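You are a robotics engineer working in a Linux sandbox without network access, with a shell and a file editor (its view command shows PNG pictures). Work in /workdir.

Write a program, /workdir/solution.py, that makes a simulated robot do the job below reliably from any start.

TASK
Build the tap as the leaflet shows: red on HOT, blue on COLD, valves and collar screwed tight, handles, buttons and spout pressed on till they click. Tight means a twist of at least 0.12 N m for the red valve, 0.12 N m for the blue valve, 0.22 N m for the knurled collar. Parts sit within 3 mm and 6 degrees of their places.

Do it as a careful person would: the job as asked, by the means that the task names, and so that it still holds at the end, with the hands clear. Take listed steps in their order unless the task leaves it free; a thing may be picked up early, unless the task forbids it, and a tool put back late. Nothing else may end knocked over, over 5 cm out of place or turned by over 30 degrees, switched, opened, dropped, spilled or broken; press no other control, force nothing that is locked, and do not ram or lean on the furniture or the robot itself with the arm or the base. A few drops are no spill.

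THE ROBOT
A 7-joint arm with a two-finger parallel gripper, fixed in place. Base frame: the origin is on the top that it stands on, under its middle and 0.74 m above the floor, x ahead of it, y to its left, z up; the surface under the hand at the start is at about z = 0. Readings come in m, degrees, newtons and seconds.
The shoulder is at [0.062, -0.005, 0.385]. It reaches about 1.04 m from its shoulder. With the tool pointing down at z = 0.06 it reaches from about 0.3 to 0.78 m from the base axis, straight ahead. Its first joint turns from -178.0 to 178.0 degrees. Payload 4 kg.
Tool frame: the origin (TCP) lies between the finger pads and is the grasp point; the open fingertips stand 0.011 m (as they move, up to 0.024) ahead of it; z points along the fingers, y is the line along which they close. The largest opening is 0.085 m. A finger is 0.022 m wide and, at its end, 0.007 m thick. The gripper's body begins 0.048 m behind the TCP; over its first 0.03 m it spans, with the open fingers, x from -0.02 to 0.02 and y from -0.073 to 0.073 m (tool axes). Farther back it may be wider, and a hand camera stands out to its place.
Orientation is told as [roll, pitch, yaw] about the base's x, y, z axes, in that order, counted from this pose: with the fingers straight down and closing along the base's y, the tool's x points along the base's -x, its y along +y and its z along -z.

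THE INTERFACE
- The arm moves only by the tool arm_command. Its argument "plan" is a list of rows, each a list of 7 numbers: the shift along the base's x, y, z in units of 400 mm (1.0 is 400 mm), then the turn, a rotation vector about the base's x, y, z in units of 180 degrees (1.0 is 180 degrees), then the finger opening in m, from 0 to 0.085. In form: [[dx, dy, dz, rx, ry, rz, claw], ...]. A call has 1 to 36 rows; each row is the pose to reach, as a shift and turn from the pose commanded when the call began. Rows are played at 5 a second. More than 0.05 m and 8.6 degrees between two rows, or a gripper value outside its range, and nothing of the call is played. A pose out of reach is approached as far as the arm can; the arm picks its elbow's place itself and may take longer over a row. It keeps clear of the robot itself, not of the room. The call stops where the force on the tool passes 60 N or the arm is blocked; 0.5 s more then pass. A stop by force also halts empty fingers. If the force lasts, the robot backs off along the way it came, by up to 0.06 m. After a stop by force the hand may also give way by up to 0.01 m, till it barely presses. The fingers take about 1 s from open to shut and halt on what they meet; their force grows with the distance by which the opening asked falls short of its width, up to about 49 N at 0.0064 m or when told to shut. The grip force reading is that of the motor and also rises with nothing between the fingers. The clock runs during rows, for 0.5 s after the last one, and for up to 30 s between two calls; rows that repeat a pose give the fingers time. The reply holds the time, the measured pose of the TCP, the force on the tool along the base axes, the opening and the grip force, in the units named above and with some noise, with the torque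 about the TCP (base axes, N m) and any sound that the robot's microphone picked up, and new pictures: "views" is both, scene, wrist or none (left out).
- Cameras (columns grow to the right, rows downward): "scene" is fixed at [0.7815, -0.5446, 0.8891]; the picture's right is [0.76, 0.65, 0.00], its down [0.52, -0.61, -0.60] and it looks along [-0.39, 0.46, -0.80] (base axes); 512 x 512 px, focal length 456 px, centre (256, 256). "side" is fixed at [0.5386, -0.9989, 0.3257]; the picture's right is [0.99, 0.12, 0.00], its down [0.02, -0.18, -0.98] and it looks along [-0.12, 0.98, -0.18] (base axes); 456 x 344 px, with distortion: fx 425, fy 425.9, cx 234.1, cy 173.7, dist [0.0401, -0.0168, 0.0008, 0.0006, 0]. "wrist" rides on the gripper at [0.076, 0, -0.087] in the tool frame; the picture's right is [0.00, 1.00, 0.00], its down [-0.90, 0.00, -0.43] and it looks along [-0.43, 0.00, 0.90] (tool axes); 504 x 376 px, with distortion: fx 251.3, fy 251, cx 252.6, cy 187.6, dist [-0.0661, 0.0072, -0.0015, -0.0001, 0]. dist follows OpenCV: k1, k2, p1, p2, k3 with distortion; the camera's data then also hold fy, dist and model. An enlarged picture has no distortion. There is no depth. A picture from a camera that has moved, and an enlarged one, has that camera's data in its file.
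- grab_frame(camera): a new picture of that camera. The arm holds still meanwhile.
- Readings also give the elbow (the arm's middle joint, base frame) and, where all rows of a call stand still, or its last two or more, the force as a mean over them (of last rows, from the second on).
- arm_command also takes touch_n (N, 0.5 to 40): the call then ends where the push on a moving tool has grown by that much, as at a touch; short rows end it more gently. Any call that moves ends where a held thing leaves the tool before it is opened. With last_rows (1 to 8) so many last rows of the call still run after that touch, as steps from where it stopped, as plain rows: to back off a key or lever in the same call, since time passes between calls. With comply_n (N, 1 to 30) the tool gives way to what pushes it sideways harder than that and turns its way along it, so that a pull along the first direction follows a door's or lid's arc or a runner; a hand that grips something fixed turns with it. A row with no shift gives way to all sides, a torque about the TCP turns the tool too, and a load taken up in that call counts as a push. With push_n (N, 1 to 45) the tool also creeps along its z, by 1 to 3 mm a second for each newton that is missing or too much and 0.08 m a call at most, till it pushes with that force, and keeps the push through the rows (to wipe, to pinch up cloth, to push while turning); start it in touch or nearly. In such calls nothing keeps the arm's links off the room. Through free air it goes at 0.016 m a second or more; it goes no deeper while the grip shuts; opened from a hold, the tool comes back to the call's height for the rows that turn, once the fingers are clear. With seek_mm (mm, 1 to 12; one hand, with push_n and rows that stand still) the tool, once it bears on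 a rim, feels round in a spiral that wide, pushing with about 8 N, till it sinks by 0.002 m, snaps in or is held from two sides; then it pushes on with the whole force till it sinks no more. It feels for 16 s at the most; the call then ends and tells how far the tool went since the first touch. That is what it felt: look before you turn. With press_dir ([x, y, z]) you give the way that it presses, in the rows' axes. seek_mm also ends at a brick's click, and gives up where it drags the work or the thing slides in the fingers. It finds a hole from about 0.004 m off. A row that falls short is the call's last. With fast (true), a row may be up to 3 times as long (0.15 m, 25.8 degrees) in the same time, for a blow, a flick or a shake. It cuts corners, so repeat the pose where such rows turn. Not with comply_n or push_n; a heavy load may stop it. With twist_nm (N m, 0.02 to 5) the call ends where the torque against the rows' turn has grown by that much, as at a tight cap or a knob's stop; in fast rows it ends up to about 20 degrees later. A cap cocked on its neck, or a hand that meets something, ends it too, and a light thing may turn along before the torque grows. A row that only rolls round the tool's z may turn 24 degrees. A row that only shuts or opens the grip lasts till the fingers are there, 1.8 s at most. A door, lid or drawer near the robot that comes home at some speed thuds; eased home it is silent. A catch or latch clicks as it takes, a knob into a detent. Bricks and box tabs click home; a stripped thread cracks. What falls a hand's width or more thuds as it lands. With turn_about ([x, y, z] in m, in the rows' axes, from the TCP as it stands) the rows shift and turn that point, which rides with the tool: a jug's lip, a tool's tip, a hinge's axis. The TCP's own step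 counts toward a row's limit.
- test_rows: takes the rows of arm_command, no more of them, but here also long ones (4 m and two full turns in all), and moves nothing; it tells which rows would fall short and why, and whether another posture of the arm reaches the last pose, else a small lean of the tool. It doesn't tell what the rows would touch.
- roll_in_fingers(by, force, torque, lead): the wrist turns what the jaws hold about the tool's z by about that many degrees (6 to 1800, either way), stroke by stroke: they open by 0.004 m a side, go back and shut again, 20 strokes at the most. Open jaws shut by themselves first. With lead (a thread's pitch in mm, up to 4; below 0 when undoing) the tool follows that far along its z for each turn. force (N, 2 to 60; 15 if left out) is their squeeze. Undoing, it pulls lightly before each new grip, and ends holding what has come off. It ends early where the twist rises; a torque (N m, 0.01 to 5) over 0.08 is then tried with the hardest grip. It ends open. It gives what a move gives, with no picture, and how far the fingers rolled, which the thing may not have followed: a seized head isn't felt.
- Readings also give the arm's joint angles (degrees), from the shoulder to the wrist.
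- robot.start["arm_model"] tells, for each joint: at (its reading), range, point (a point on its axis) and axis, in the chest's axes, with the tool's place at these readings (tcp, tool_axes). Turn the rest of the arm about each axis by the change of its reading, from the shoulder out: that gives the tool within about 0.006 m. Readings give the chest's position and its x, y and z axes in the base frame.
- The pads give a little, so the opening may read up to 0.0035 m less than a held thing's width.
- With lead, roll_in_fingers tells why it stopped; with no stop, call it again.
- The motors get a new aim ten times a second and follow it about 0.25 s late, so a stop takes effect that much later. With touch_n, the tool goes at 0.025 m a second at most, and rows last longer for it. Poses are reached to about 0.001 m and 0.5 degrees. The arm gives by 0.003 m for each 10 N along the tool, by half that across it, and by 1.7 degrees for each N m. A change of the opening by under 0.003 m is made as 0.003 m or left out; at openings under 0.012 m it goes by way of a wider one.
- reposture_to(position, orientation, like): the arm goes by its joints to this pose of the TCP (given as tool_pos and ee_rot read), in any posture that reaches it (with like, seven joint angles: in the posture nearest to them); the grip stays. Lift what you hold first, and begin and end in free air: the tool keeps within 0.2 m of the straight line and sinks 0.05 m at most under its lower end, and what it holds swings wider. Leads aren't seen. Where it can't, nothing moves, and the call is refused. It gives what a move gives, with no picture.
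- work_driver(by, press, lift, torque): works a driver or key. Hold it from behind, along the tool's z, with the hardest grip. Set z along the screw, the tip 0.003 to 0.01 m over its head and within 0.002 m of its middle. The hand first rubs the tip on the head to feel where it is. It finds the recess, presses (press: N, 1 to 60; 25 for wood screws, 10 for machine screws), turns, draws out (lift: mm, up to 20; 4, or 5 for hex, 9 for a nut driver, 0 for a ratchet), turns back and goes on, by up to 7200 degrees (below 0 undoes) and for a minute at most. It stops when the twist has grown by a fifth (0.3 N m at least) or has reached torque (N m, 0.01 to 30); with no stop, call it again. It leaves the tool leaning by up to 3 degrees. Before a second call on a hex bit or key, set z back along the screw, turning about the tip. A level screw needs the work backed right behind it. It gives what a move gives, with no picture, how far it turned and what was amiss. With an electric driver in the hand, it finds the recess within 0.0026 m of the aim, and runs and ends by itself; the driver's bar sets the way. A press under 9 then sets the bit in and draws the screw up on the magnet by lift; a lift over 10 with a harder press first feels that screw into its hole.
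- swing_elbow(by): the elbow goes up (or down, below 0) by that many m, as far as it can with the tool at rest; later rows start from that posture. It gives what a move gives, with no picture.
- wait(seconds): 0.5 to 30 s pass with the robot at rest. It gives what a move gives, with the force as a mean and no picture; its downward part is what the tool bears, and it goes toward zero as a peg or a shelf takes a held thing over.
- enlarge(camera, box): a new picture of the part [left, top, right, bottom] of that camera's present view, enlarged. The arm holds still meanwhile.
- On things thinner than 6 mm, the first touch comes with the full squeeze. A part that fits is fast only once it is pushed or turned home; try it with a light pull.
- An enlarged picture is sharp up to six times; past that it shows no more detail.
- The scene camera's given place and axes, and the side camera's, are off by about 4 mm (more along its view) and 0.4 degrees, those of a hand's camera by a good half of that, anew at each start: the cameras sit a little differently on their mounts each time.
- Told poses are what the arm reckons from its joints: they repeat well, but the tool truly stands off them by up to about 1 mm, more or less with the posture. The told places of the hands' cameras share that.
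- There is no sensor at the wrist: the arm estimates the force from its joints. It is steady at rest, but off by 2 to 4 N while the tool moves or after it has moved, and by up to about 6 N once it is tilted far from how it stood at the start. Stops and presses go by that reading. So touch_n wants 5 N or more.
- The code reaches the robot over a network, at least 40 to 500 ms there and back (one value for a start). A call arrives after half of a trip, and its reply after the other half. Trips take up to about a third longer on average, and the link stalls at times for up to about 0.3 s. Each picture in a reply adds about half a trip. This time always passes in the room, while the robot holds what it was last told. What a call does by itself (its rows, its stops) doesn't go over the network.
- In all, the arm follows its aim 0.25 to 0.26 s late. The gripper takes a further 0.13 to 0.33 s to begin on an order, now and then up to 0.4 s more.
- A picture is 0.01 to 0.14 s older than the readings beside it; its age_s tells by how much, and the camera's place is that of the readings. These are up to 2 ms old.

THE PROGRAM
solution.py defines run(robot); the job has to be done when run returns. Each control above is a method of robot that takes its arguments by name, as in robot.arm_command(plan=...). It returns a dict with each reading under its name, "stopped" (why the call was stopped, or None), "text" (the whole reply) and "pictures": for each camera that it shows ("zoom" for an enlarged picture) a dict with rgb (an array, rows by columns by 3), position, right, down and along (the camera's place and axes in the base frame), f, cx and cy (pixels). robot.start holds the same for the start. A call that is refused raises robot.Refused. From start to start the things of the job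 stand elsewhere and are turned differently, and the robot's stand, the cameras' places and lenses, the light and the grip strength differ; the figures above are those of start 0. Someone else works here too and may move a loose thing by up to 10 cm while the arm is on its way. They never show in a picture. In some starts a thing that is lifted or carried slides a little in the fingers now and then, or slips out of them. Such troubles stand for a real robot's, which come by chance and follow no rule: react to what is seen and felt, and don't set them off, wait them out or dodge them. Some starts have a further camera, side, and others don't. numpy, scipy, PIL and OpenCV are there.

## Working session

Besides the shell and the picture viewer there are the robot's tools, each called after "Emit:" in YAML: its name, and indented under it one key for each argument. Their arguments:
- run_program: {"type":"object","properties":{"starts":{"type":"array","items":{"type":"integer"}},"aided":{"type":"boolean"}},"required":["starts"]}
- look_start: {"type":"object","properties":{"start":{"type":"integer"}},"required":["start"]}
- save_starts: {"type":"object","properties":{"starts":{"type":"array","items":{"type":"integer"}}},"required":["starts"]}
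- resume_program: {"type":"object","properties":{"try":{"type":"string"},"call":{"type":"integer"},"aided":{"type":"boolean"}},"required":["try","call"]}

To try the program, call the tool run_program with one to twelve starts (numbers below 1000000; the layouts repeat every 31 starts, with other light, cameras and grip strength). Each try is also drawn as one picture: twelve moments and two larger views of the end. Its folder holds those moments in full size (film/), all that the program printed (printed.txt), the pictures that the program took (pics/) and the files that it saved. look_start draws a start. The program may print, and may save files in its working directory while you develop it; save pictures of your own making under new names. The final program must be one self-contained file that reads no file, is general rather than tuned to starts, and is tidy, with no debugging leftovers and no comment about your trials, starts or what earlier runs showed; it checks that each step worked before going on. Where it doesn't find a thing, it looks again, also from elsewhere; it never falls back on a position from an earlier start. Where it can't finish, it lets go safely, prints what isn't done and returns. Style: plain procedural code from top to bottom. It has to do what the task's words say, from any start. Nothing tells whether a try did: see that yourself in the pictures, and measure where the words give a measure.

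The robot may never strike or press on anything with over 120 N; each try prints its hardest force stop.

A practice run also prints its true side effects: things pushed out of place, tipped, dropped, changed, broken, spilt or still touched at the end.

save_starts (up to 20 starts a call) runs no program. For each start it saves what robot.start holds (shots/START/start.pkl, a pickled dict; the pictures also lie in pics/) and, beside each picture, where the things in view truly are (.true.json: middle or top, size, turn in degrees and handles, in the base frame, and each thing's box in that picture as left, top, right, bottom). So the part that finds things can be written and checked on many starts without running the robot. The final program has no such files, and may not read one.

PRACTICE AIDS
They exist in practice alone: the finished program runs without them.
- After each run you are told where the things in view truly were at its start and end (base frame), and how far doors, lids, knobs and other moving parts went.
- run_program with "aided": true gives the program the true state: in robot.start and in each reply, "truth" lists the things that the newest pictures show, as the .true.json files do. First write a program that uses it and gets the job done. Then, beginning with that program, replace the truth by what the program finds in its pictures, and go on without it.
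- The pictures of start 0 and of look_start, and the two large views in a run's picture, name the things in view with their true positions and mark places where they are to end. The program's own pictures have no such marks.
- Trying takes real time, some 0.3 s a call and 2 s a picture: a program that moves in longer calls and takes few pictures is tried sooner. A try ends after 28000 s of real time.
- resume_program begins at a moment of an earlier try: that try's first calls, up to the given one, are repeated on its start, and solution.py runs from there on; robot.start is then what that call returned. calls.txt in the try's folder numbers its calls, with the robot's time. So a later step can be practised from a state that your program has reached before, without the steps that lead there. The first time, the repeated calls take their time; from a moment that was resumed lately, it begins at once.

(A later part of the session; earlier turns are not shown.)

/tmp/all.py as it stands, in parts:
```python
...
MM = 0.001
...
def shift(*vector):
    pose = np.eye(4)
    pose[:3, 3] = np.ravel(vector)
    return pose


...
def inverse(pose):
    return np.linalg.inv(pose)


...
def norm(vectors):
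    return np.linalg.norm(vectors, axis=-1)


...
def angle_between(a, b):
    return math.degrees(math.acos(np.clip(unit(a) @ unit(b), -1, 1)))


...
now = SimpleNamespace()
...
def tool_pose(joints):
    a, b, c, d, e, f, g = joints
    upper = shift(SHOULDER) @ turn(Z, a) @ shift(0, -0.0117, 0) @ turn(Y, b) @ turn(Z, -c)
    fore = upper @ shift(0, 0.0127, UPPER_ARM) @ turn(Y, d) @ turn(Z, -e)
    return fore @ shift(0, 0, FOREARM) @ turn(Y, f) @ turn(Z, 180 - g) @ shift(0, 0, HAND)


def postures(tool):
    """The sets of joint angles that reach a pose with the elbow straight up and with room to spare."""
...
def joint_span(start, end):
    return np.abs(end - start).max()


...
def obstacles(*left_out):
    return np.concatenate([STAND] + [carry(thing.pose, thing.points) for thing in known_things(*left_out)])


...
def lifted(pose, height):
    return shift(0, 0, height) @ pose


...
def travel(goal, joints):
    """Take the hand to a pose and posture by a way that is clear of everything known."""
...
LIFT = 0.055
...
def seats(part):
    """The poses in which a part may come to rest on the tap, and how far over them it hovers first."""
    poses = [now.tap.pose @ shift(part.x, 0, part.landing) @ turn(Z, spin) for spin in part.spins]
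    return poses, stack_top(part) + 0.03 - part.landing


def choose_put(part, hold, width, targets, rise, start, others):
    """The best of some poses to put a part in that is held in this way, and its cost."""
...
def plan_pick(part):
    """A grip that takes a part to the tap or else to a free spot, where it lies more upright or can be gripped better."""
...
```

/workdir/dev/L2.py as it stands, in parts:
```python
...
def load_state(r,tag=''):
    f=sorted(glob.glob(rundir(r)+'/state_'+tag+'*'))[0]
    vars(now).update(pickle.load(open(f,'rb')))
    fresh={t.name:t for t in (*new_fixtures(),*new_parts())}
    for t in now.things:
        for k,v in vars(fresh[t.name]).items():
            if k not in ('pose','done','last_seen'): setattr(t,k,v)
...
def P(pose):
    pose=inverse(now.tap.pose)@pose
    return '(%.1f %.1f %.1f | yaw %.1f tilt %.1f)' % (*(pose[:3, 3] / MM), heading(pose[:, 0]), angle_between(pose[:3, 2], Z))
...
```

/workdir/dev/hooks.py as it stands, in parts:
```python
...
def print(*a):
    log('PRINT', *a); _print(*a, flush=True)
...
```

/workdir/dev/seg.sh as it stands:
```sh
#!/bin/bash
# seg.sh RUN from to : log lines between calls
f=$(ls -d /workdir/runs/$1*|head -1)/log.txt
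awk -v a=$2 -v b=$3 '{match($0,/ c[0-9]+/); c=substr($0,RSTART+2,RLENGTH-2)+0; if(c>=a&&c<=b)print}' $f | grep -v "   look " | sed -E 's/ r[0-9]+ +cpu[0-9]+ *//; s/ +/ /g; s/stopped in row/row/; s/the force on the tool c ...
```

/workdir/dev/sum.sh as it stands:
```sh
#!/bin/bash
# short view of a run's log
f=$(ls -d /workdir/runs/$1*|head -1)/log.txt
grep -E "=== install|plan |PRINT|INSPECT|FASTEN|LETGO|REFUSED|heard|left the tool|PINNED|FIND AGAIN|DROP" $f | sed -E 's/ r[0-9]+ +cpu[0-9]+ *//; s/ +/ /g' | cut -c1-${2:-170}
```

```bash
cd /workdir && cat > dev/mock.py <<'E'
exec(open('/workdir/dev/L2.py').read())
TR=[]
def command(control, aim=None, **k):
    if control=='reposture_to':
        for j in np.linspace(now.joints,np.array(k['like']),6): TR.append(tool_pose(j)[:3,3])
        now.joints=np.array(k['like'])
    else:
        ps=postures(aim)
        if ps: now.joints=min(ps,key=lambda p:joint_span(p,now.joints))
        TR.append(aim[:3,3])
    now.tool=now.aim=aim; now.stop=None
def carry_part(part, verbose=True):
    """returns True when on the tap"""
    t=time.time()
    g=plan_pick(part); T=part.pose@inverse(g.hold); tp=time.time()-t
    now.width=now.opening=g.opening
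    travel(lifted(T,LIFT),g.joints)
    now.held,now.hold,now.width,now.held_width=part,g.hold,g.width,g.width
    tg=(part.detour,LIFT) if part.detour else seats(part)
    c,put=choose_put(part,g.hold,g.width,*tg,g.joints,obstacles(part)); T2=put.target@inverse(g.hold)
    TR.clear(); t=time.time()
    try: travel(lifted(T2,put.rise),put.joints)
    finally: now.held=None
    tr=np.array(TR)
    if verbose: print('%-20s plan %4.1fs route %.1fs'%(part.name,tp,time.time()-t),'DETOUR %s'%P(put.target) if part.detour else '', 'pick %.0f/%.1f w%.0f'%(angle_between(T[:3,2],-Z),T[2,0],g.width/MM),'put %.0f/%.1f cost %.1f'%(angle_between(T2[:3,2],-Z),T2[2,0],c),'top %.0f end %.0f len %.0f'%(tr[:,2].max()/MM,tr[-1,2]/MM,norm(np.diff(tr,axis=0)).sum()/MM),flush=True)
    part.pose=put.target
    return not part.detour
if __name__=='__main__' and 'mock' in sys.argv[0]:
  for r in sys.argv[1:]:
    load_state(r); print('==',r)
    for part in now.parts:
        try:
            for _ in range(3):
                if carry_part(part): break
        except Mishap as e: print(part.name,e)
        part.pose=seats(part)[0][0]@shift(0,0,part.home-part.landing); part.done=True
E
(OMP_NUM_THREADS=1 python dev/mock.py 025_start0 015_start2 > /tmp/m1.txt 2>&1 &  OMP_NUM_THREADS=1 python dev/mock.py 025_start1 015_start3 > /tmp/m2.txt 2>&1; wait); cat /tmp/m1.txt /tmp/m2.txt
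```

```text
== 025_start0
red valve on HOT     plan 15.2s route 1.9s DETOUR (170.9 -231.8 17.2 | yaw -48.9 tilt 98.5) pick 17/-0.3 w56 put 17/-0.3 cost 0.7 top 116 end 83 len 422
red valve on HOT     plan  1.5s route 10.2s  pick 45/0.7 w28 put 54/-0.8 cost 3.9 top 166 end 142 len 613
blue valve on COLD   plan 11.6s route 5.9s DETOUR (124.9 -262.4 12.9 | yaw 116.3 tilt 89.9) pick 0/-0.0 w28 put 0/-0.0 cost 0.7 top 167 end 80 len 837
blue valve on COLD   plan  0.8s route 0.7s  pick 30/-0.5 w28 put 60/0.9 cost 5.0 top 180 end 140 len 312
shroud on HOT        plan  0.3s route 0.2s  pick 15/0.3 w37 put 15/0.3 cost 1.3 top 163 end 163 len 164
shroud on COLD       plan  0.4s route 0.2s  pick 15/-0.3 w37 put 15/-0.3 cost 1.6 top 163 end 163 len 303
red handle on HOT    plan  0.2s route 0.2s  pick 0/-0.0 w58 put 0/0.0 cost 0.7 top 159 end 159 len 370
blue handle on COLD  plan  0.2s route 0.2s  pick 0/0.0 w58 put 0/0.0 cost 0.2 top 159 end 159 len 156
red button on HOT    plan  0.5s route 0.1s  pick 15/-0.3 w19 put 15/-0.3 cost 2.2 top 175 end 175 len 95
blue button on COLD  plan  0.5s route 0.2s  pick 0/-0.0 w19 put 0/0.0 cost 2.8 top 173 end 173 len 105
liner                plan  0.3s route 0.2s  pick 15/-0.3 w32 put 14/-0.2 cost 0.4 top 159 end 159 len 224
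collar               plan  0.3s route 2.8s  pick 0/-0.0 w43 put 0/0.0 cost 0.8 top 192 end 152 len 292
spout                plan  0.4s route 1.7s  pick 0/-0.0 w21 put 3/-0.1 cost 0.4 top 277 end 237 len 304
== 015_start2
red valve on HOT     plan  1.0s route 3.6s  pick 30/0.5 w28 put 60/-0.9 cost 4.8 top 180 end 140 len 389
blue valve on COLD   plan 12.0s route 0.0s DETOUR (101.0 -160.3 13.6 | yaw -111.7 tilt 90.7) pick 1/-0.0 w28 put 1/-0.0 cost 0.2 top 80 end 80 len 0
blue valve on COLD   plan  1.0s route 4.8s  pick 30/0.5 w28 put 61/-0.9 cost 4.9 top 162 end 140 len 445
shroud on HOT        plan  1.4s route 0.1s  pick 15/-0.3 w37 put 15/-0.3 cost 1.7 top 162 end 162 len 349
shroud on COLD       plan  1.0s route 0.2s  pick 15/-0.3 w37 put 14/-0.2 cost 1.3 top 163 end 163 len 298
red handle on HOT    plan  0.2s route 0.2s  pick 0/-0.0 w58 put 0/-0.0 cost 0.9 top 159 end 159 len 437
blue handle on COLD  plan  0.2s route 0.4s  pick 15/0.3 w58 put 15/0.3 cost 1.0 top 161 end 161 len 300
red button on HOT    plan  0.5s route 0.3s  pick 15/0.3 w19 put 15/0.3 cost 2.4 top 175 end 175 len 550
blue button on COLD  plan  0.5s route 0.2s  pick 15/0.3 w19 put 15/0.3 cost 1.8 top 175 end 175 len 208
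liner                plan  0.4s route 0.3s  pick 15/-0.3 w32 put 15/-0.3 cost 0.4 top 182 end 158 len 76
collar               plan  0.3s route 2.1s  pick 15/0.3 w43 put 15/0.3 cost 1.5 top 193 end 153 len 416
spout                plan  0.3s route 0.5s  pick 15/-0.3 w21 put 12/-0.2 cost 0.8 top 239 end 239 len 450
== 025_start1
red valve on HOT     plan 10.5s route 1.2s DETOUR (102.0 -168.6 9.2 | yaw -76.7 tilt 82.5) pick 17/-0.3 w56 put 17/-0.3 cost 0.5 top 163 end 84 len 273
red valve on HOT     plan  1.1s route 6.8s  pick 30/0.5 w28 put 53/-0.8 cost 6.4 top 164 end 139 len 410
blue valve on COLD   plan 12.2s route 0.0s DETOUR (103.0 -174.6 12.0 | yaw -89.3 tilt 90.1) pick 0/-0.0 w56 put 0/-0.0 cost 0.1 top 81 end 81 len 0
blue valve on COLD   plan  0.7s route 4.3s  pick 30/0.5 w28 put 60/-0.9 cost 4.8 top 181 end 141 len 313
shroud on HOT        plan  1.3s route 0.9s  pick 15/-0.3 w37 put 14/-0.2 cost 1.4 top 167 end 163 len 423
shroud on COLD       plan  0.6s route 0.2s  pick 15/-0.3 w37 put 15/-0.3 cost 1.4 top 164 end 164 len 255
red handle on HOT    plan  0.2s route 0.2s  pick 0/0.0 w58 put 0/-0.0 cost 0.5 top 160 end 160 len 265
blue handle on COLD  plan  0.2s route 0.2s  pick 0/0.0 w58 put 0/-0.0 cost 0.2 top 160 end 160 len 159
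red button on HOT    plan  1.1s route 0.2s  pick 15/0.3 w19 put 15/0.3 cost 2.5 top 176 end 176 len 227
blue button on COLD  plan  0.5s route 0.1s  pick 15/0.3 w19 put 15/0.3 cost 2.2 top 176 end 176 len 262
liner                plan  0.3s route 0.3s  pick 1/-0.0 w32 put 1/-0.0 cost 0.5 top 157 end 157 len 399
collar               plan  0.3s route 1.4s  pick 15/-0.3 w43 put 15/-0.3 cost 0.9 top 195 end 155 len 182
spout                plan  0.3s route 1.9s  pick 0/-0.0 w21 put 3/-0.0 cost 0.3 top 278 end 238 len 305
== 015_start3
red valve on HOT     plan  1.4s route 18.8s  pick 30/-0.5 w28 put 60/0.9 cost 8.2 top 182 end 137 len 990
blue valve on COLD   plan 12.6s route 4.8s DETOUR (26.6 -158.7 12.7 | yaw -108.0 tilt 91.6) pick 2/-0.0 w56 put 2/-0.0 cost 0.4 top 161 end 81 len 345
blue valve on COLD   plan  1.1s route 3.4s  pick 45/0.7 w28 put 47/-0.7 cost 2.9 top 173 end 145 len 466
shroud on HOT        plan  1.0s route 1.4s  pick 30/-0.5 w37 put 30/-0.5 cost 3.2 top 204 end 164 len 525
shroud on COLD       plan  0.5s route 0.2s  pick 15/0.3 w37 put 15/0.3 cost 1.3 top 164 end 164 len 73
red handle on HOT    plan  0.2s route 0.3s  pick 0/-0.0 w58 put 0/0.0 cost 0.4 top 160 end 160 len 325
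blue handle on COLD  plan  0.2s route 0.2s  pick 0/-0.0 w58 put 0/0.0 cost 0.4 top 160 end 160 len 135
red button on HOT    plan  0.4s route 0.5s  pick 15/-0.3 w19 put 15/-0.3 cost 2.5 top 176 end 176 len 490
blue button on COLD  plan  0.4s route 0.3s  pick 15/0.3 w19 put 15/0.3 cost 2.1 top 176 end 176 len 161
liner                plan  0.3s route 0.3s  pick 0/0.0 w32 put 0/0.0 cost 0.2 top 172 end 158 len 350
collar               plan  0.3s route 1.8s  pick 15/-0.3 w43 put 15/-0.3 cost 1.2 top 195 end 155 len 348
spout                plan  0.3s route 0.6s  pick 15/-0.3 w21 put 13/-0.2 cost 1.0 top 241 end 241 len 434
```

Emit:
run_program:
  starts: [2]
  aided: true

```text
start 2: the program ran to its end; ended at 2587 s after 962 calls; force stops 0; side effects: none; picture: runs/026_start2/film.png
truly, at the start (base frame, m): valve shroud middle [0.7, 0.107, 0.01], turned 97.0 degrees; valve shroud middle [0.498, -0.183, 0.01], turned -170.0 degrees; white spout liner middle [0.386, 0.066, 0.016], turned -62.0 degrees; red valve middle [0.543, -0.238, 0.012], turned -87.0 degrees; red cross handle middle [0.74, 0.192, 0.011], turned -132.0 degrees; red index button middle [0.609, 0.249, 0.008], turned -55.0 degrees; blue valve middle [0.526, -0.017, 0.012], turned -66.0 degrees; blue cross handle middle [0.797, 0.028, 0.011], turned 121.0 degrees; blue index button middle [0.567, -0.088, 0.008], turned -7.0 degrees; knurled collar middle [0.707, 0.303, 0.012], turned 105.0 degrees; swan neck spout middle [0.278, -0.137, 0.081], turned 45.0 degrees; leaflet middle [0.317, 0.24, 0.133], turned 45.0 degrees
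truly, at the end (base frame, m): valve shroud middle [0.39, -0.021, 0.08], turned 147.0 degrees; valve shroud middle [0.516, 0.107, 0.08], turned -153.0 degrees; white spout liner middle [0.386, 0.066, 0.016], turned -62.0 degrees; red valve middle [0.389, -0.021, 0.078], turned -60.0 degrees; red cross handle middle [0.389, -0.021, 0.104], turned 135.0 degrees; red index button middle [0.541, -0.152, 0.008], turned 162.0 degrees; blue valve middle [0.516, 0.106, 0.078], turned 60.0 degrees; blue cross handle middle [0.516, 0.106, 0.104], turned 45.0 degrees; blue index button middle [0.567, -0.088, 0.008], turned -7.0 degrees; knurled collar middle [0.707, 0.303, 0.012], turned 105.0 degrees; swan neck spout middle [0.278, -0.137, 0.081], turned 45.0 degrees; leaflet middle [0.317, 0.24, 0.133], turned 45.0 degrees
red valve on HOT: the held thing left the tool (test)
red valve on HOT: it slipped out of the fingers
red valve on HOT: there is no clear way for the arm
red valve on HOT: there is no clear way for the arm
red valve on HOT: there is no clear way for the arm
red valve on HOT: there is no clear way for the arm
red valve on HOT: there is no clear way for the arm
red valve on HOT: there is no clear way for the arm
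red valve on HOT: there is no clear way for the arm
red valve on HOT: there is no clear way for the arm
red valve on HOT: there is no clear way for the arm
blue valve on COLD: it is not where it was
blue valve on COLD: the held thing left the tool (test)
blue valve on COLD: it slipped out of the fingers
blue valve on COLD: stopped in row 3: the held thing left the tool; the commanded pose is now the measured one
shroud on HOT: there is no clear way for the arm
shroud on HOT: there is no clear way for the arm
shroud on HOT: there is no clear way for the arm
shroud on HOT: the held thing left the tool (test)
shroud on HOT: it slipped out of the fingers
shroud on COLD: the held thing left the tool (test)
shroud on COLD: it slipped out of the fingers
red handle on HOT: it does not go on
blue handle on COLD: the held thing left the tool (test)
blue handle on COLD: it slipped out of the fingers
red button on HOT: the held thing left the tool (test)
red button on HOT: it slipped out of the fingers
Not done: red button on HOT, blue button on COLD, liner, collar, spout
real 3571
```

```bash
cd /workdir && dev/sum.sh 026 215 | grep -vE "INSPECT|FASTEN|heard|left the tool|slipped" | awk 'NR<=95'
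```

```text
[ 55 c49 ] === install red valve on HOT
[ 55 c49 ] plan red valve on HOT tool (-141.8 -253.3 28.6 | yaw -41.3 tilt 29.9) camup 0.50 width 0.0277 open 0.0437 J [-38. 50. 0. 115. 68. -21. -28.] 
[ 82 c60 ] DROP red valve on HOT (-113.4 -280.3 131.5 | yaw -131.6 tilt 89.5)
[ 89 c64 ] FIND AGAIN red valve on HOT
[ 97 c71 ] PRINT red valve on HOT: there is no clear way for the arm
[ 98 c72 ] FIND AGAIN red valve on HOT
[ 103 c77 ] PRINT red valve on HOT: there is no clear way for the arm
[ 104 c78 ] FIND AGAIN red valve on HOT
[ 117 c87 ] PRINT red valve on HOT: there is no clear way for the arm
[ 119 c88 ] FIND AGAIN red valve on HOT
[ 129 c96 ] PRINT red valve on HOT: there is no clear way for the arm
[ 131 c97 ] FIND AGAIN red valve on HOT
[ 141 c105] PRINT red valve on HOT: there is no clear way for the arm
[ 143 c106] FIND AGAIN red valve on HOT
[ 161 c116] PINNED red valve on HOT (array([-195.7, -231.7, 14.7]), '(-177.1 -252.3 11.2 | yaw -137.6 tilt 82.9)') TRUE red valve [-194.9 -231.6 14.1] yaw -151 tilt 82
[ 161 c116] plan red valve on HOT tool (-203.8 -221.8 30.9 | yaw -46.1 tilt 30.1) camup 0.50 width 0.0277 open 0.0437 J [-44. 48. 0. 126. 45. -25. -4.] 
[ 196 c128] PRINT red valve on HOT: there is no clear way for the arm
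[ 204 c131] PRINT red valve on HOT: there is no clear way for the arm
[ 211 c134] PRINT red valve on HOT: there is no clear way for the arm
[ 219 c137] PRINT red valve on HOT: there is no clear way for the arm
[ 237 c145] LETGO red valve on HOT (-212.4 -274.3 10.7 | yaw -152.6 tilt 82.6)
[ 255 c154] PINNED red valve on HOT (array([-224.6, -249.6, 14.2]), '(-211.9 -274.3 10.3 | yaw -152.8 tilt 82.0)') TRUE red valve [-223.9 -249.3 14.2] yaw -166 tilt 82
[ 255 c154] plan red valve on HOT tool (-230.6 -238.3 30.5 | yaw -63.1 tilt 30.0) camup 0.50 width 0.0277 open 0.0437 J [-45. 48. 0. 125. 34. -24. -9.] 
[ 297 c173] LETGO red valve on HOT (-91.3 -0.4 55.1 | yaw -45.0 tilt 0.1)
[ 426 c191] === install blue valve on COLD
[ 426 c191] plan blue valve on COLD tool (10.2 -93.5 28.0 | yaw -20.8 tilt 15.1) camup -0.26 width 0.0277 open 0.0377 J [ 1. 55. 0. 87. 7. 53. 18.] detour
[ 458 c205] LETGO blue valve on COLD (101.6 -159.8 12.1 | yaw -110.7 tilt 90.3)
[ 473 c214] PINNED blue valve on COLD (array([ 75.3, -150. , 11.9]), '(101.5 -159.8 11.8 | yaw -110.4 tilt 89.9)') TRUE blue valve [ 76.5 -149.3 12.6] yaw -111 tilt 90
[ 473 c214] plan blue valve on COLD tool (58.8 -143.9 26.1 | yaw -20.5 tilt 44.9) camup 0.71 width 0.0277 open 0.0437 J [-18. 57. 0. 123. 43. -45. -0.] 
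[ 488 c219] PRINT blue valve on COLD: it is not where it was
[ 491 c221] FIND AGAIN blue valve on COLD
[ 508 c230] PINNED blue valve on COLD (array([ 78.5, -218.2, 13.4]), '(100.8 -234.6 9.5 | yaw -113.3 tilt 82.1)') TRUE blue valve [ 79.4 -217.2 13.6] yaw -126 tilt 82
[ 508 c230] plan blue valve on COLD tool (64.3 -207.8 28.3 | yaw -37.2 tilt 44.9) camup 0.71 width 0.0277 open 0.0437 J [-14. 57. 0. 118. 26. -40. -4.] 
[ 530 c239] DROP blue valve on COLD (100.5 -235.0 26.6 | yaw -113.8 tilt 82.5)
[ 538 c244] FIND AGAIN blue valve on COLD
[ 554 c252] PINNED blue valve on COLD (array([ 63.4, -206.3, 11.9]), '(86.5 -222.0 12.0 | yaw -124.1 tilt 90.3)') TRUE blue valve [ 64.6 -205.2 12.6] yaw -124 tilt 90
[ 554 c252] plan blue valve on COLD tool (48.8 -196.4 26.1 | yaw -34.3 tilt 44.9) camup 0.71 width 0.0277 open 0.0437 J [-17. 57. 0. 121. 29. -43. -2.] 
[ 596 c271] LETGO blue valve on COLD (88.5 -0.6 54.7 | yaw 15.1 tilt 0.2)
[ 727 c290] === install shroud on HOT
[ 727 c290] plan shroud on HOT tool (216.3 -131.3 26.9 | yaw -142.2 tilt 14.9) camup -0.26 width 0.037 open 0.053 J [ 2. 65. 0. 62. -19. 54. -88.] 
[ 734 c294] PRINT shroud on HOT: there is no clear way for the arm
[ 734 c294] plan shroud on HOT tool (217.2 -132.1 26.9 | yaw -127.2 tilt 15.0) camup -0.26 width 0.037 open 0.053 J [ 2. 67. 0. 54. -17. 62. -76.] 
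[ 739 c297] PRINT shroud on HOT: there is no clear way for the arm
[ 739 c297] plan shroud on HOT tool (217.2 -132.1 26.9 | yaw -127.2 tilt 15.0) camup -0.26 width 0.037 open 0.053 J [ 2. 67. 0. 54. -17. 62. -76.] 
[ 744 c300] PRINT shroud on HOT: there is no clear way for the arm
[ 744 c300] plan shroud on HOT tool (217.2 -132.1 26.9 | yaw -127.2 tilt 15.0) camup -0.26 width 0.037 open 0.053 J [ 2. 67. 0. 54. -17. 62. -76.] 
[ 766 c314] DROP shroud on HOT (-89.6 0.2 110.5 | yaw -14.8 tilt 0.1)
[ 773 c318] FIND AGAIN shroud on HOT
[ 783 c324] PINNED shroud on HOT (array([-89.2, -0.4, 80.3]), '(-89.5 -0.3 70.3 | yaw 90.7 tilt 1.7)') TRUE valve shroud [-126.4 -191.3 11. ] yaw -215 tilt 0
[ 791 c328] === install shroud on COLD
[ 791 c328] plan shroud on COLD tool (-129.1 -194.1 27.9 | yaw 34.4 tilt 14.9) camup 0.26 width 0.037 open 0.053 J [-32. 52. 0. 94. -20. 42. 128.] 
[ 806 c337] DROP shroud on COLD (-126.6 -190.9 53.2 | yaw -43.2 tilt 0.5)
[ 813 c341] FIND AGAIN shroud on COLD
[ 830 c349] PINNED shroud on COLD (array([-128.7, -186.2, 10.3]), '(-128.7 -186.1 0.3 | yaw -52.0 tilt 0.7)') TRUE valve shroud [-127.8 -185.6 11. ] yaw -221 tilt 0
[ 830 c349] plan shroud on COLD tool (-128.5 -186.3 25.8 | yaw 53.0 tilt 0.7) camup 0.00 width 0.037 open 0.053 J [-22. 49. 0. 102. 1. 30. 120.] 
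[ 860 c363] LETGO shroud on COLD (90.2 -0.4 69.7 | yaw -29.9 tilt 0.1)
[ 866 c370] === install red handle on HOT
[ 866 c370] plan red handle on HOT tool (308.4 -96.7 23.7 | yaw 93.4 tilt 0.1) camup -0.00 width 0.058 open 0.07400000000000001 J [ 16. 75. 0. 34. -0. 71. 123.] 
[ 896 c388] DROP red handle on HOT (-89.5 -0.3 100.1 | yaw -90.0 tilt 0.0)
[ 908 c392] PRINT red handle on HOT: it does not go on
[ 916 c400] LETGO red handle on HOT (-89.5 -0.4 95.2 | yaw -90.1 tilt 0.2)
[ 937 c413] === install blue handle on COLD
[ 937 c413] plan blue handle on COLD tool (230.2 -251.8 25.7 | yaw -13.8 tilt 14.9) camup 0.26 width 0.058 open 0.07400000000000001 J [ -1. 69. 0. 51. -11. 48. 39.] 
[ 957 c425] DROP blue handle on COLD (229.5 -208.2 135.5 | yaw -10.1 tilt 1.0)
[ 964 c429] FIND AGAIN blue handle on COLD
[ 981 c437] PINNED blue handle on COLD (array([ 235.9, -248. , 10.7]), '(236.0 -247.9 21.7 | yaw -149.9 tilt 179.0)') TRUE blue cross handle [ 234.3 -253.2 11.4] yaw 76 tilt 0
[ 981 c437] plan blue handle on COLD tool (233.2 -243.0 24.1 | yaw 121.1 tilt 45.0) camup -0.71 width 0.058 open 0.07400000000000001 J [ 10. 63. 0. 88. 125. 22. 35.] detour
[1025 c457] LETGO blue handle on COLD (89.4 -174.8 26.6 | yaw 90.1 tilt 77.5)
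[1047 c467] PINNED blue handle on COLD (array([ 71.9, -175. , 10.7]), '(71.9 -175.0 -0.3 | yaw 4.4 tilt 0.0)') TRUE blue cross handle [ 72.3 -174.8 11.6] yaw 4 tilt 0
[1047 c467] plan blue handle on COLD tool (71.9 -175.0 23.9 | yaw 94.4 tilt 0.0) camup 0.00 width 0.058 open 0.07400000000000001 J [ -3. 57. 0. 80. -0. 43. 143.] 
[1075 c482] LETGO blue handle on COLD (90.7 0.1 94.3 | yaw -0.2 tilt 0.1)
[1096 c495] === install red button on HOT
[1096 c495] plan red button on HOT tool (256.0 38.3 31.3 | yaw 92.9 tilt 15.0) camup -0.26 width 0.019 open 0.035 J [32. 57. 0. 79. 22. 42. 90.] 
[1116 c506] DROP red button on HOT (-29.7 -18.7 149.3 | yaw -167.8 tilt 2.6)
[1123 c510] FIND AGAIN red button on HOT
[1137 c518] PINNED red button on HOT (array([ -37.8, -120.6, 8.5]), '(-37.8 -120.6 16.5 | yaw -42.1 tilt 179.4)') TRUE red index button [ -36.6 -119.8 8.8] yaw -199 tilt 180
[1137 c518] plan red button on HOT tool (-37.7 -120.5 25.6 | yaw -132.1 tilt 0.1) camup -0.00 width 0.019 open 0.035 J [ -9. 48. 0. 105. 0. 28. -78.] detour
[1170 c521] plan red button on HOT tool (-37.8 -120.5 27.4 | yaw -126.2 tilt 0.1) camup 0.00 width 0.019 open 0.035 J [ -9. 47. 0. 105. -0. 28. -72.] detour
[1215 c531] LETGO red button on HOT (-75.1 -200.6 16.4 | yaw -51.1 tilt 179.6)
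[1232 c540] PINNED red button on HOT (array([ -74.5, -200.2, 8.2]), '(-74.4 -200.2 16.2 | yaw -110.3 tilt 179.1)') TRUE red index button [ -73.3 -199. 8.9] yaw -208 tilt 180
[1232 c540] plan red button on HOT tool (-74.4 -200.4 27.4 | yaw 24.7 tilt 0.9) camup 0.00 width 0.019 open 0.035 J [-18. 51. 0. 94. -0. 36. 87.] detour
[1278 c551] LETGO red button on HOT (-74.9 -200.2 16.7 | yaw -110.2 tilt 178.9)
[1296 c560] PINNED red button on HOT (array([ -73.9, -199.5, 8.8]), '(-74.0 -199.5 16.8 | yaw -54.9 tilt 179.5)') TRUE red index button [ -73.3 -199. 8.9] yaw -215 tilt 180
[1296 c560] plan red button on HOT tool (-73.9 -199.5 25.9 | yaw 20.1 tilt 0.2) camup -0.00 width 0.019 open 0.035 J [-18. 51. 0. 94. -0. 35. 83.] detour
[1343 c571] LETGO red button on HOT (-75.1 -199.8 16.0 | yaw -54.7 tilt 179.6)
[1360 c580] PINNED red button on HOT (array([ -74.4, -199.9, 8.1]), '(-74.5 -199.9 16.1 | yaw 119.7 tilt 178.9)') TRUE red index button [ -73.3 -199. 8.9] yaw -220 tilt 180
[1360 c580] plan red button on HOT tool (-74.3 -199.8 27.2 | yaw 29.7 tilt 0.2) camup 0.00 width 0.019 open 0.035 J [-18. 51. 0. 95. -0. 34. 92.] detour
[1406 c591] LETGO red button on HOT (-74.9 -199.6 16.3 | yaw 119.6 tilt 178.9)
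[1424 c600] PINNED red button on HOT (array([ -74.2, -199.5, 8.2]), '(-74.2 -199.5 16.2 | yaw -35.4 tilt 179.8)') TRUE red index button [ -73.3 -199. 8.9] yaw -218 tilt 180
[1424 c600] plan red button on HOT tool (-74.2 -199.5 27.4 | yaw 24.6 tilt 0.1) camup -0.00 width 0.019 open 0.035 J [-18. 51. 0. 95. -0. 35. 87.] detour
[1470 c611] LETGO red button on HOT (-74.9 -199.7 16.6 | yaw -35.2 tilt 179.7)
[1488 c620] PINNED red button on HOT (array([ -74.4, -199.6, 8.3]), '(-74.5 -199.6 16.3 | yaw -57.5 tilt 179.5)') TRUE red index button [ -73.3 -199. 8.9] yaw -223 tilt 180
[1488 c620] plan red button on HOT tool (-74.3 -199.6 27.5 | yaw 17.5 tilt 0.2) camup 0.00 width 0.019 open 0.035 J [-18. 51. 0. 95. -0. 35. 80.] detour
[1534 c631] LETGO red button on HOT (-75.2 -199.8 16.4 | yaw -57.3 tilt 179.5)
[1552 c640] PINNED red button on HOT (array([ -74.8, -199.7, 8.2]), '(-74.8 -199.7 16.2 | yaw -50.5 tilt 179.5)') TRUE red index button [ -73.3 -199. 8.9] yaw 131 tilt 180
```

View /workdir/runs/026_start2/film.png

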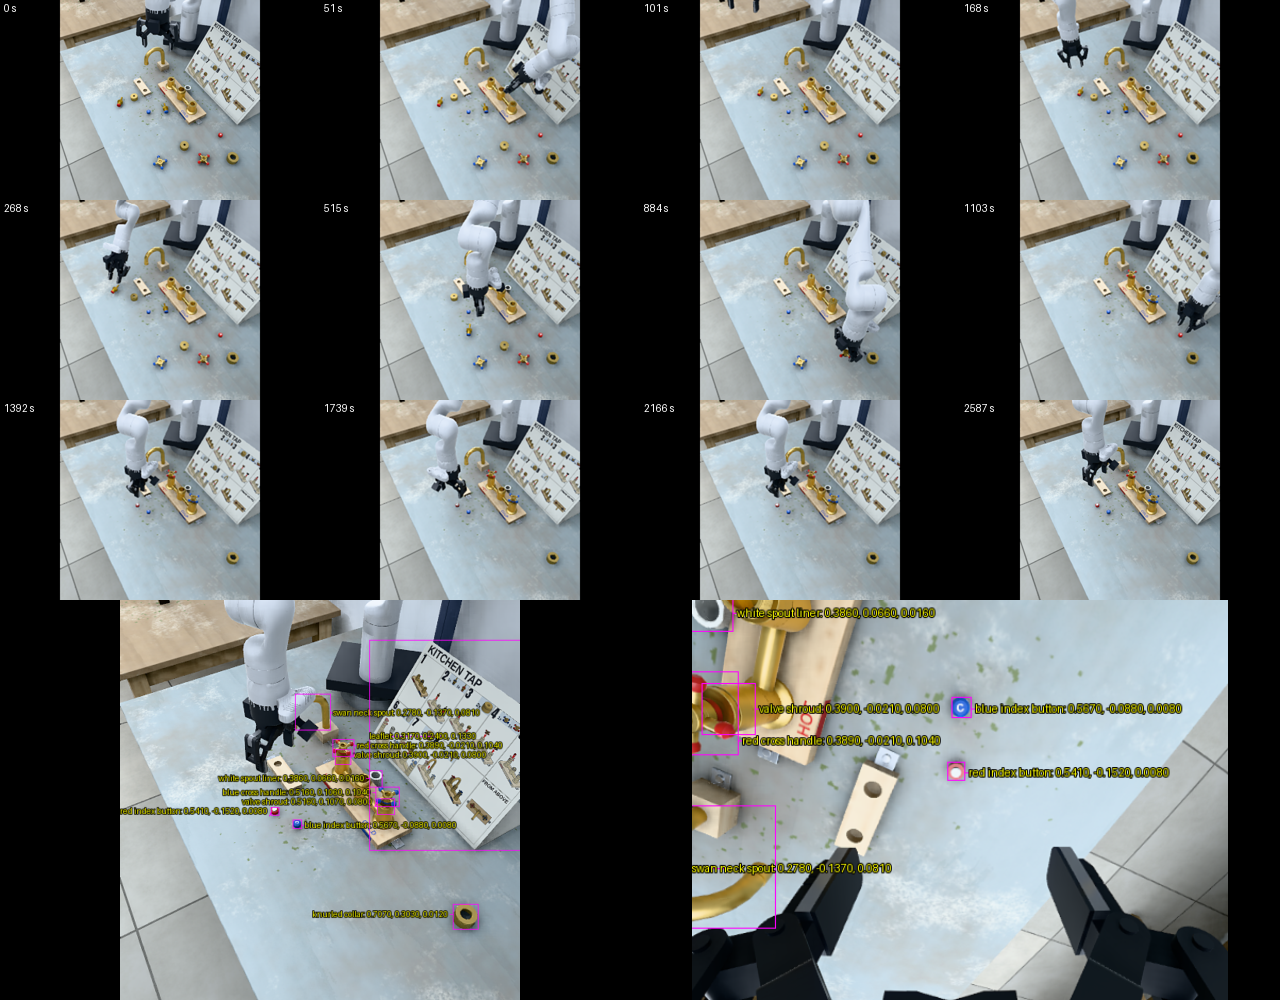

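```bash
cd /workdir && dev/seg.sh 026 429 468 170 | grep -vE "^\[.*\] \. |route"| cut -c1-170; ls runs/026_start2 | grep state_pin | head -12 | tr '\n' ' '
```

```text
[ 964 c429] FIND AGAIN blue handle on COLD
[ 964 c431] match blue handle on COLD 0.59 (237.4 -247.2 0.4 | yaw 30.1 tilt 0.1)
[ 964 c431] PIN blue handle on COLD [ 237. -247. 11.]
[ 981 c437] fit #179 c434 edges 0.50 moved [-0.5 -0.2 -1.8] [-0.8 -0.8 -1.4]
[ 981 c437] like wrist blue handle on COLD 0.50 (235.8 -248.3 -5.9 | yaw 30.1 tilt 1.2)
[ 981 c437] fit #181 c434 edges 0.66 moved [ 1. -0.2 -2.2] [ 2. -2.8 0.6]
[ 981 c437] like wrist blue handle on COLD 0.65 (236.0 -247.9 21.7 | yaw -149.9 tilt 179.0)
[ 981 c437] fit #183 c434 edges 0.64 moved [-0.5 -0.2 -2.2] [-3.4 2.3 0.5]
[ 981 c437] like wrist blue handle on COLD 0.64 (235.9 -247.9 21.7 | yaw 30.1 tilt 179.4)
[ 981 c437] fit #185 c434 edges 0.38 moved [ 0.7 -0.4 -1.2] [ 2.6 -8.4 0.4]
[ 981 c437] like wrist blue handle on COLD 0.38 (234.0 -247.2 -3.7 | yaw 120.0 tilt 8.7)
[ 981 c437] fit #187 c434 edges 0.47 moved [ 1. 1.2 -1.9] [13. -9.7 -0. ]
[ 981 c437] like wrist blue handle on COLD 0.47 (235.3 -248.5 -6.0 | yaw 120.1 tilt 2.8)
[ 981 c437] PINNED blue handle on COLD (array([ 235.9, -248. , 10.7]), '(236.0 -247.9 21.7 | yaw -149.9 tilt 179.0)') TRUE blue cross handle [ 234.3 -253.2 11.4] yaw 76 t
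[ 981 c437] plan blue handle on COLD tool (233.2 -243.0 24.1 | yaw 121.1 tilt 45.0) camup -0.71 width 0.058 open 0.07400000000000001 J [ 10. 63. 0. 88. 125. 22. 35.] deto
[1000 c443] match blue handle on COLD 0.55 (234.9 -246.8 21.7 | yaw -149.9 tilt 179.0)
[1000 c443] fit #188 c443 edges 0.67 moved [-0. -0.6 -0.4] [ 0.8 0.8 -0.3]
[1000 c443] like wrist blue handle on COLD 0.67 (235.2 -248.1 21.3 | yaw -150.1 tilt 179.3)
[1021 c454] hold before [-2.6 0. 5.6] [ 0.702 -0.004 0.713]
[1021 c454] TRUE blue cross handle [ 100. -174. 83.6] yaw 5 tilt 78
[1021 c455] fit #189 c455 edges 0.72 moved [-0.6 -0.7 -0.3] [-0.1 0.5 -0.2]
[1021 c455] hold [-3.3 0.1 5. ] [ 0.696 -0. 0.718]
[1025 c457] LETGO blue handle on COLD (89.4 -174.8 26.6 | yaw 90.1 tilt 77.5)
[1029 c460] PIN blue handle on COLD [ 100. -175. 29.]
[1037 c463] TRUE blue cross handle [ 72.3 -174.8 11.6] yaw 4 tilt 0
[1047 c467] fit #191 c464 edges 0.68 moved [ 1.2 -0.6 -0.3] [ 0.3 -5.1 4.3]
[1047 c467] like wrist blue handle on COLD 0.68 (71.9 -175.0 -0.3 | yaw 4.4 tilt 0.0)
[1047 c467] fit #193 c464 edges 0.51 moved [-0.2 -0.6 -1.5] [ 0.6 -4.6 -1.7]
[1047 c467] like wrist blue handle on COLD 0.51 (72.1 -175.1 28.0 | yaw -85.7 tilt 179.4)
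[1047 c467] fit #195 c464 edges 0.67 moved [-0.2 2.3 -1.8] [22.1 8.1 -3.5]
[1047 c467] like wrist blue handle on COLD 0.67 (71.8 -175.4 -0.3 | yaw -175.5 tilt 1.1)
[1047 c467] fit #197 c464 edges 0.67 moved [-0.3 0.8 -3.3] [20.4 -4.4 -1.3]
[1047 c467] like wrist blue handle on COLD 0.67 (71.6 -175.3 -0.3 | yaw -175.5 tilt 1.2)
[1047 c467] fit #199 c464 edges 0.67 moved [ 1.2 -0.6 2.7] [-16.2 -1. 4.4]
[1047 c467] like wrist blue handle on COLD 0.67 (72.1 -175.0 -0.3 | yaw 4.5 tilt 0.8)
[1047 c467] PINNED blue handle on COLD (array([ 71.9, -175. , 10.7]), '(71.9 -175.0 -0.3 | yaw 4.4 tilt 0.0)') TRUE blue cross handle [ 72.3 -174.8 11.6] yaw 4 tilt 0
[1047 c467] plan blue handle on COLD tool (71.9 -175.0 23.9 | yaw 94.4 tilt 0.0) camup 0.00 width 0.058 open 0.07400000000000001 J [ -3. 57. 0. 80. -0. 43. 143.] 
state_pin_c108.pkl state_pin_c148.pkl state_pin_c208.pkl state_pin_c223.pkl state_pin_c246.pkl state_pin_c318.pkl state_pin_c343.pkl state_pin_c431.pkl state_pin_c460.pkl state_pin_c512.pkl state_pin_c534.pkl state_pin_c554.pkl 
```

```bash
cd /workdir && dev/seg.sh 026 116 140 170 | grep -E " \. |route|PRINT" | cut -c1-150; dev/seg.sh 026 290 302 150 | grep -E " \. |route|PRINT"
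```

```text
[ 168 c117] . arm_c 1 (-229.6 -220.8 166.9 | yaw 163.3 tilt 0.2) w44.1 F [-1.4 0.4 0.6] J [ -34 39 2 99 -2 42 -114] 
[ 168 c117] route 2
[ 172 c118] . repos 0 (-279.9 -256.3 106.2 | yaw -123.8 tilt 16.8) w44.1 F [-1.2 0.7 2.3] J [-39 44 2 113 19 8 -57] 
[ 175 c119] . repos 0 (-203.4 -221.6 85.6 | yaw -46.1 tilt 30.0) w44.1 F [-0.6 -0.9 1.6] J [-44 48 0 126 44 -25 -3] 
[ 176 c120] . arm_c 1 (-203.3 -222.0 86.0 | yaw -46.1 tilt 30.1) w44.1 F [-0.8 -1. 1.7] J [-44 48 0 126 44 -25 -3] 
[ 178 c122] . arm_c 1 (-203.8 -223.2 60.3 | yaw -47.3 tilt 29.9) w44.1 F [-0.3 -1. 1.8] J [-46 53 -2 123 46 -26 -4] 
[ 180 c123] . arm_c 6 (-204.6 -222.8 29.9 | yaw -47.3 tilt 29.9) w44.1 F [ 0.7 -1.6 2.3] J [-45 57 1 122 43 -30 -1] {'touch_n': 12} 
[ 182 c124] . arm_c 1 (-204.5 -222.8 30.4 | yaw -47.3 tilt 29.9) w27.5 F [ 0.7 -1.5 2.5] J [-45 57 1 122 43 -30 -1] 
[ 183 c125] . arm_c 3 (-203.8 -222.5 85.6 | yaw -47.3 tilt 29.9) w27.5 F [-0.6 -0.1 0.4] J [-48 49 -5 124 48 -22 -6] 
[ 183 c125] route 3
[ 188 c126] . arm_c 3 (-204.0 -222.8 166.0 | yaw -47.3 tilt 29.8) w27.5 F [ 0.7 -1.9 0.8] J [-65 39 -28 123 61 -3 -18] 
[ 188 c126] route 2
[ 192 c127] . arm_c 2 (-204.5 -222.5 206.9 | yaw -47.3 tilt 29.8) w27.5 F [ 0.5 -1.5 -0.8] J [-78 40 -48 121 59 10 -15] 
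[ 192 c127] route 2
[ 196 c128] . arm_c 2 (-204.5 -222.0 247.5 | yaw -47.2 tilt 29.8) w27.5 F [ 0.5 -0.4 0.3] J [-87 40 -61 119 54 21 -10] 
[ 196 c128] PRINT red valve on HOT: there is no clear way for the arm
[ 196 c128] route 2
[ 198 c129] . arm_c 3 (-204.2 -222.1 327.9 | yaw -47.3 tilt 29.8) w27.5 F [ 0.6 0.5 -0.8] J [-96 38 -78 112 43 36 -2] 
[ 198 c129] route 2
[ 201 c130] . arm_c 2 (-204.1 -221.9 368.1 | yaw -47.1 tilt 29.8) w27.5 F [ 0.8 -1.4 0.7] J [-99 36 -84 108 38 42 1] 
[ 201 c130] route 2
[ 204 c131] . arm_c 2 (-204.4 -221.1 407.9 | yaw -47.2 tilt 29.8) w27.5 F [ 0.6 -1.1 0.5] J [-101 35 -89 103 35 49 3] 
[ 204 c131] PRINT red valve on HOT: there is no clear way for the arm
[ 204 c131] route 2
[ 206 c132] . arm_c 1 (-204.1 -221.1 448.0 | yaw -47.1 tilt 29.8) w27.5 F [-1. -0.7 -0.6] J [-103 34 -92 97 32 56 5] 
[ 206 c132] route 2
[ 209 c133] . arm_c 2 (-204.1 -220.7 488.2 | yaw -47.1 tilt 29.7) w27.5 F [ 0. -0.7 0.3] J [-103 32 -95 91 29 62 7] 
[ 209 c133] route 2
[ 211 c134] . arm_c 2 (-203.8 -220.2 528.1 | yaw -47.1 tilt 29.8) w27.5 F [ 0.2 -1.9 0.6] J [-102 31 -97 84 28 69 7] 
[ 211 c134] PRINT red valve on HOT: there is no clear way for the arm
[ 211 c134] route 2
[ 213 c135] . arm_c 1 (-204.0 -220.2 568.6 | yaw -47.1 tilt 29.8) w27.5 F [-0.1 -0.9 -0.4] J [-100 30 -97 77 27 75 9] 
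[ 213 c135] route 2
[ 216 c136] . arm_c 2 (-204.1 -219.6 608.8 | yaw -47.1 tilt 29.8) w27.5 F [ 0.2 -0.9 -0.4] J [-97 28 -96 68 26 82 10] 
[ 216 c136] route 2
[ 219 c137] . arm_c 2 (-204.3 -219.7 648.6 | yaw -47.0 tilt 29.8) w27.5 F [-0.3 -1.5 -1. ] J [-92 27 -93 59 26 89 11] 
[ 219 c137] PRINT red valve on HOT: there is no clear way for the arm
[ 219 c137] route 2
[ 221 c138] . arm_c 1 (-204.7 -219.4 688.5 | yaw -47.1 tilt 29.8) w27.5 F [-0.2 -0.6 -1.3] J [-84 27 -90 47 28 98 12] 
[ 221 c138] route 2
[ 225 c139] . repos 0 (-166.6 -362.3 465.9 | yaw -52.3 tilt 31.1) w27.5 F [ 0.4 -0.9 1.5] J [-70 33 -58 73 27 57 7] 
[ 228 c140] . repos 0 (-173.1 -352.7 224.2 | yaw -55.2 tilt 30.3) w27.5 F [ 0.3 -0.7 -0.1] J [-57 41 -30 100 30 16 1] 
[ 730 c291] . arm_c 1 (89.9 0.4 155.7 | yaw -106.4 tilt 0.3) w53.1 F [0. 0. 0.] J [ 29 41 25 102 -24 42 -53] 
[ 730 c291] route 2
[ 731 c292] . arm_c 1 (90.4 0.3 195.5 | yaw -106.4 tilt 0.1) w53.1 F [-0.9 0.9 -0.2] J [ 30 37 27 100 -22 48 -55] 
[ 731 c292] route 2
[ 733 c293] . arm_c 1 (90.4 -0.0 235.1 | yaw -106.3 tilt 0.2) w53.1 F [-0.6 0.6 -0.8] J [ 31 34 28 98 -19 54 -57] 
[ 733 c293] route 2
[ 734 c294] . arm_c 1 (90.9 0.6 274.5 | yaw -106.3 tilt 0.2) w53.1 F [-0.8 -0.1 -0.7] J [ 32 31 30 94 -17 60 -59] 
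[ 734 c294] PRINT shroud on HOT: there is no clear way for the arm
[ 734 c294] route 2
[ 736 c295] . arm_c 1 (91.1 0.6 314.7 | yaw -106.4 tilt 0.2) w53.1 F [ 0.7 0.4 -0.3] J [ 33 28 30 91 -15 66 -61] 
[ 736 c295] route 2
[ 737 c296] . arm_c 2 (90.7 1.3 354.9 | yaw -106.3 tilt 0.2) w53.1 F [-0.9 1.7 -0.1] J [ 33 26 31 86 -13 72 -62] 
[ 737 c296] route 2
[ 739 c297] . arm_c 2 (90.9 1.9 395.2 | yaw -106.3 tilt 0.2) w53.1 F [-0.7 0.4 -0.3] J [ 33 24 31 81 -12 79 -63] 
[ 739 c297] PRINT shroud on HOT: there is no clear way for the arm
[ 739 c297] route 2
[ 741 c298] . arm_c 2 (90.2 2.1 435.8 | yaw -106.3 tilt 0.2) w53.1 F [-1.4 0.2 0.2] J [ 33 23 31 75 -12 85 -64] 
[ 741 c298] route 2
[ 742 c299] . arm_c 2 (90.2 2.7 475.6 | yaw -106.3 tilt 0.2) w53.1 F [-0.3 0.1 0.1] J [ 32 22 31 68 -11 92 -65] 
[ 742 c299] route 2
[ 744 c300] . arm_c 1 (89.7 2.7 514.7 | yaw -106.3 tilt 0.2) w53.1 F [-0.5 -0.7 -0.9] J [ 31 23 31 60 -12 100 -65] 
[ 744 c300] PRINT shroud on HOT: there is no clear way for the arm
[ 744 c300] route 2
[ 746 c301] . arm_c 1 (90.3 3.2 554.3 | yaw -106.2 tilt 0.2) w53.1 F [ 1. 0.2 -0.1] J [ 29 24 31 51 -13 108 -65] 
[ 746 c301] route 2
[ 749 c302] . repos 0 (217.9 -131.5 81.5 | yaw -127.3 tilt 15.0) w53.1 F [-1.2 0.4 -0.1] J [ 2 67 1 55 -18 62 -75] 
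```

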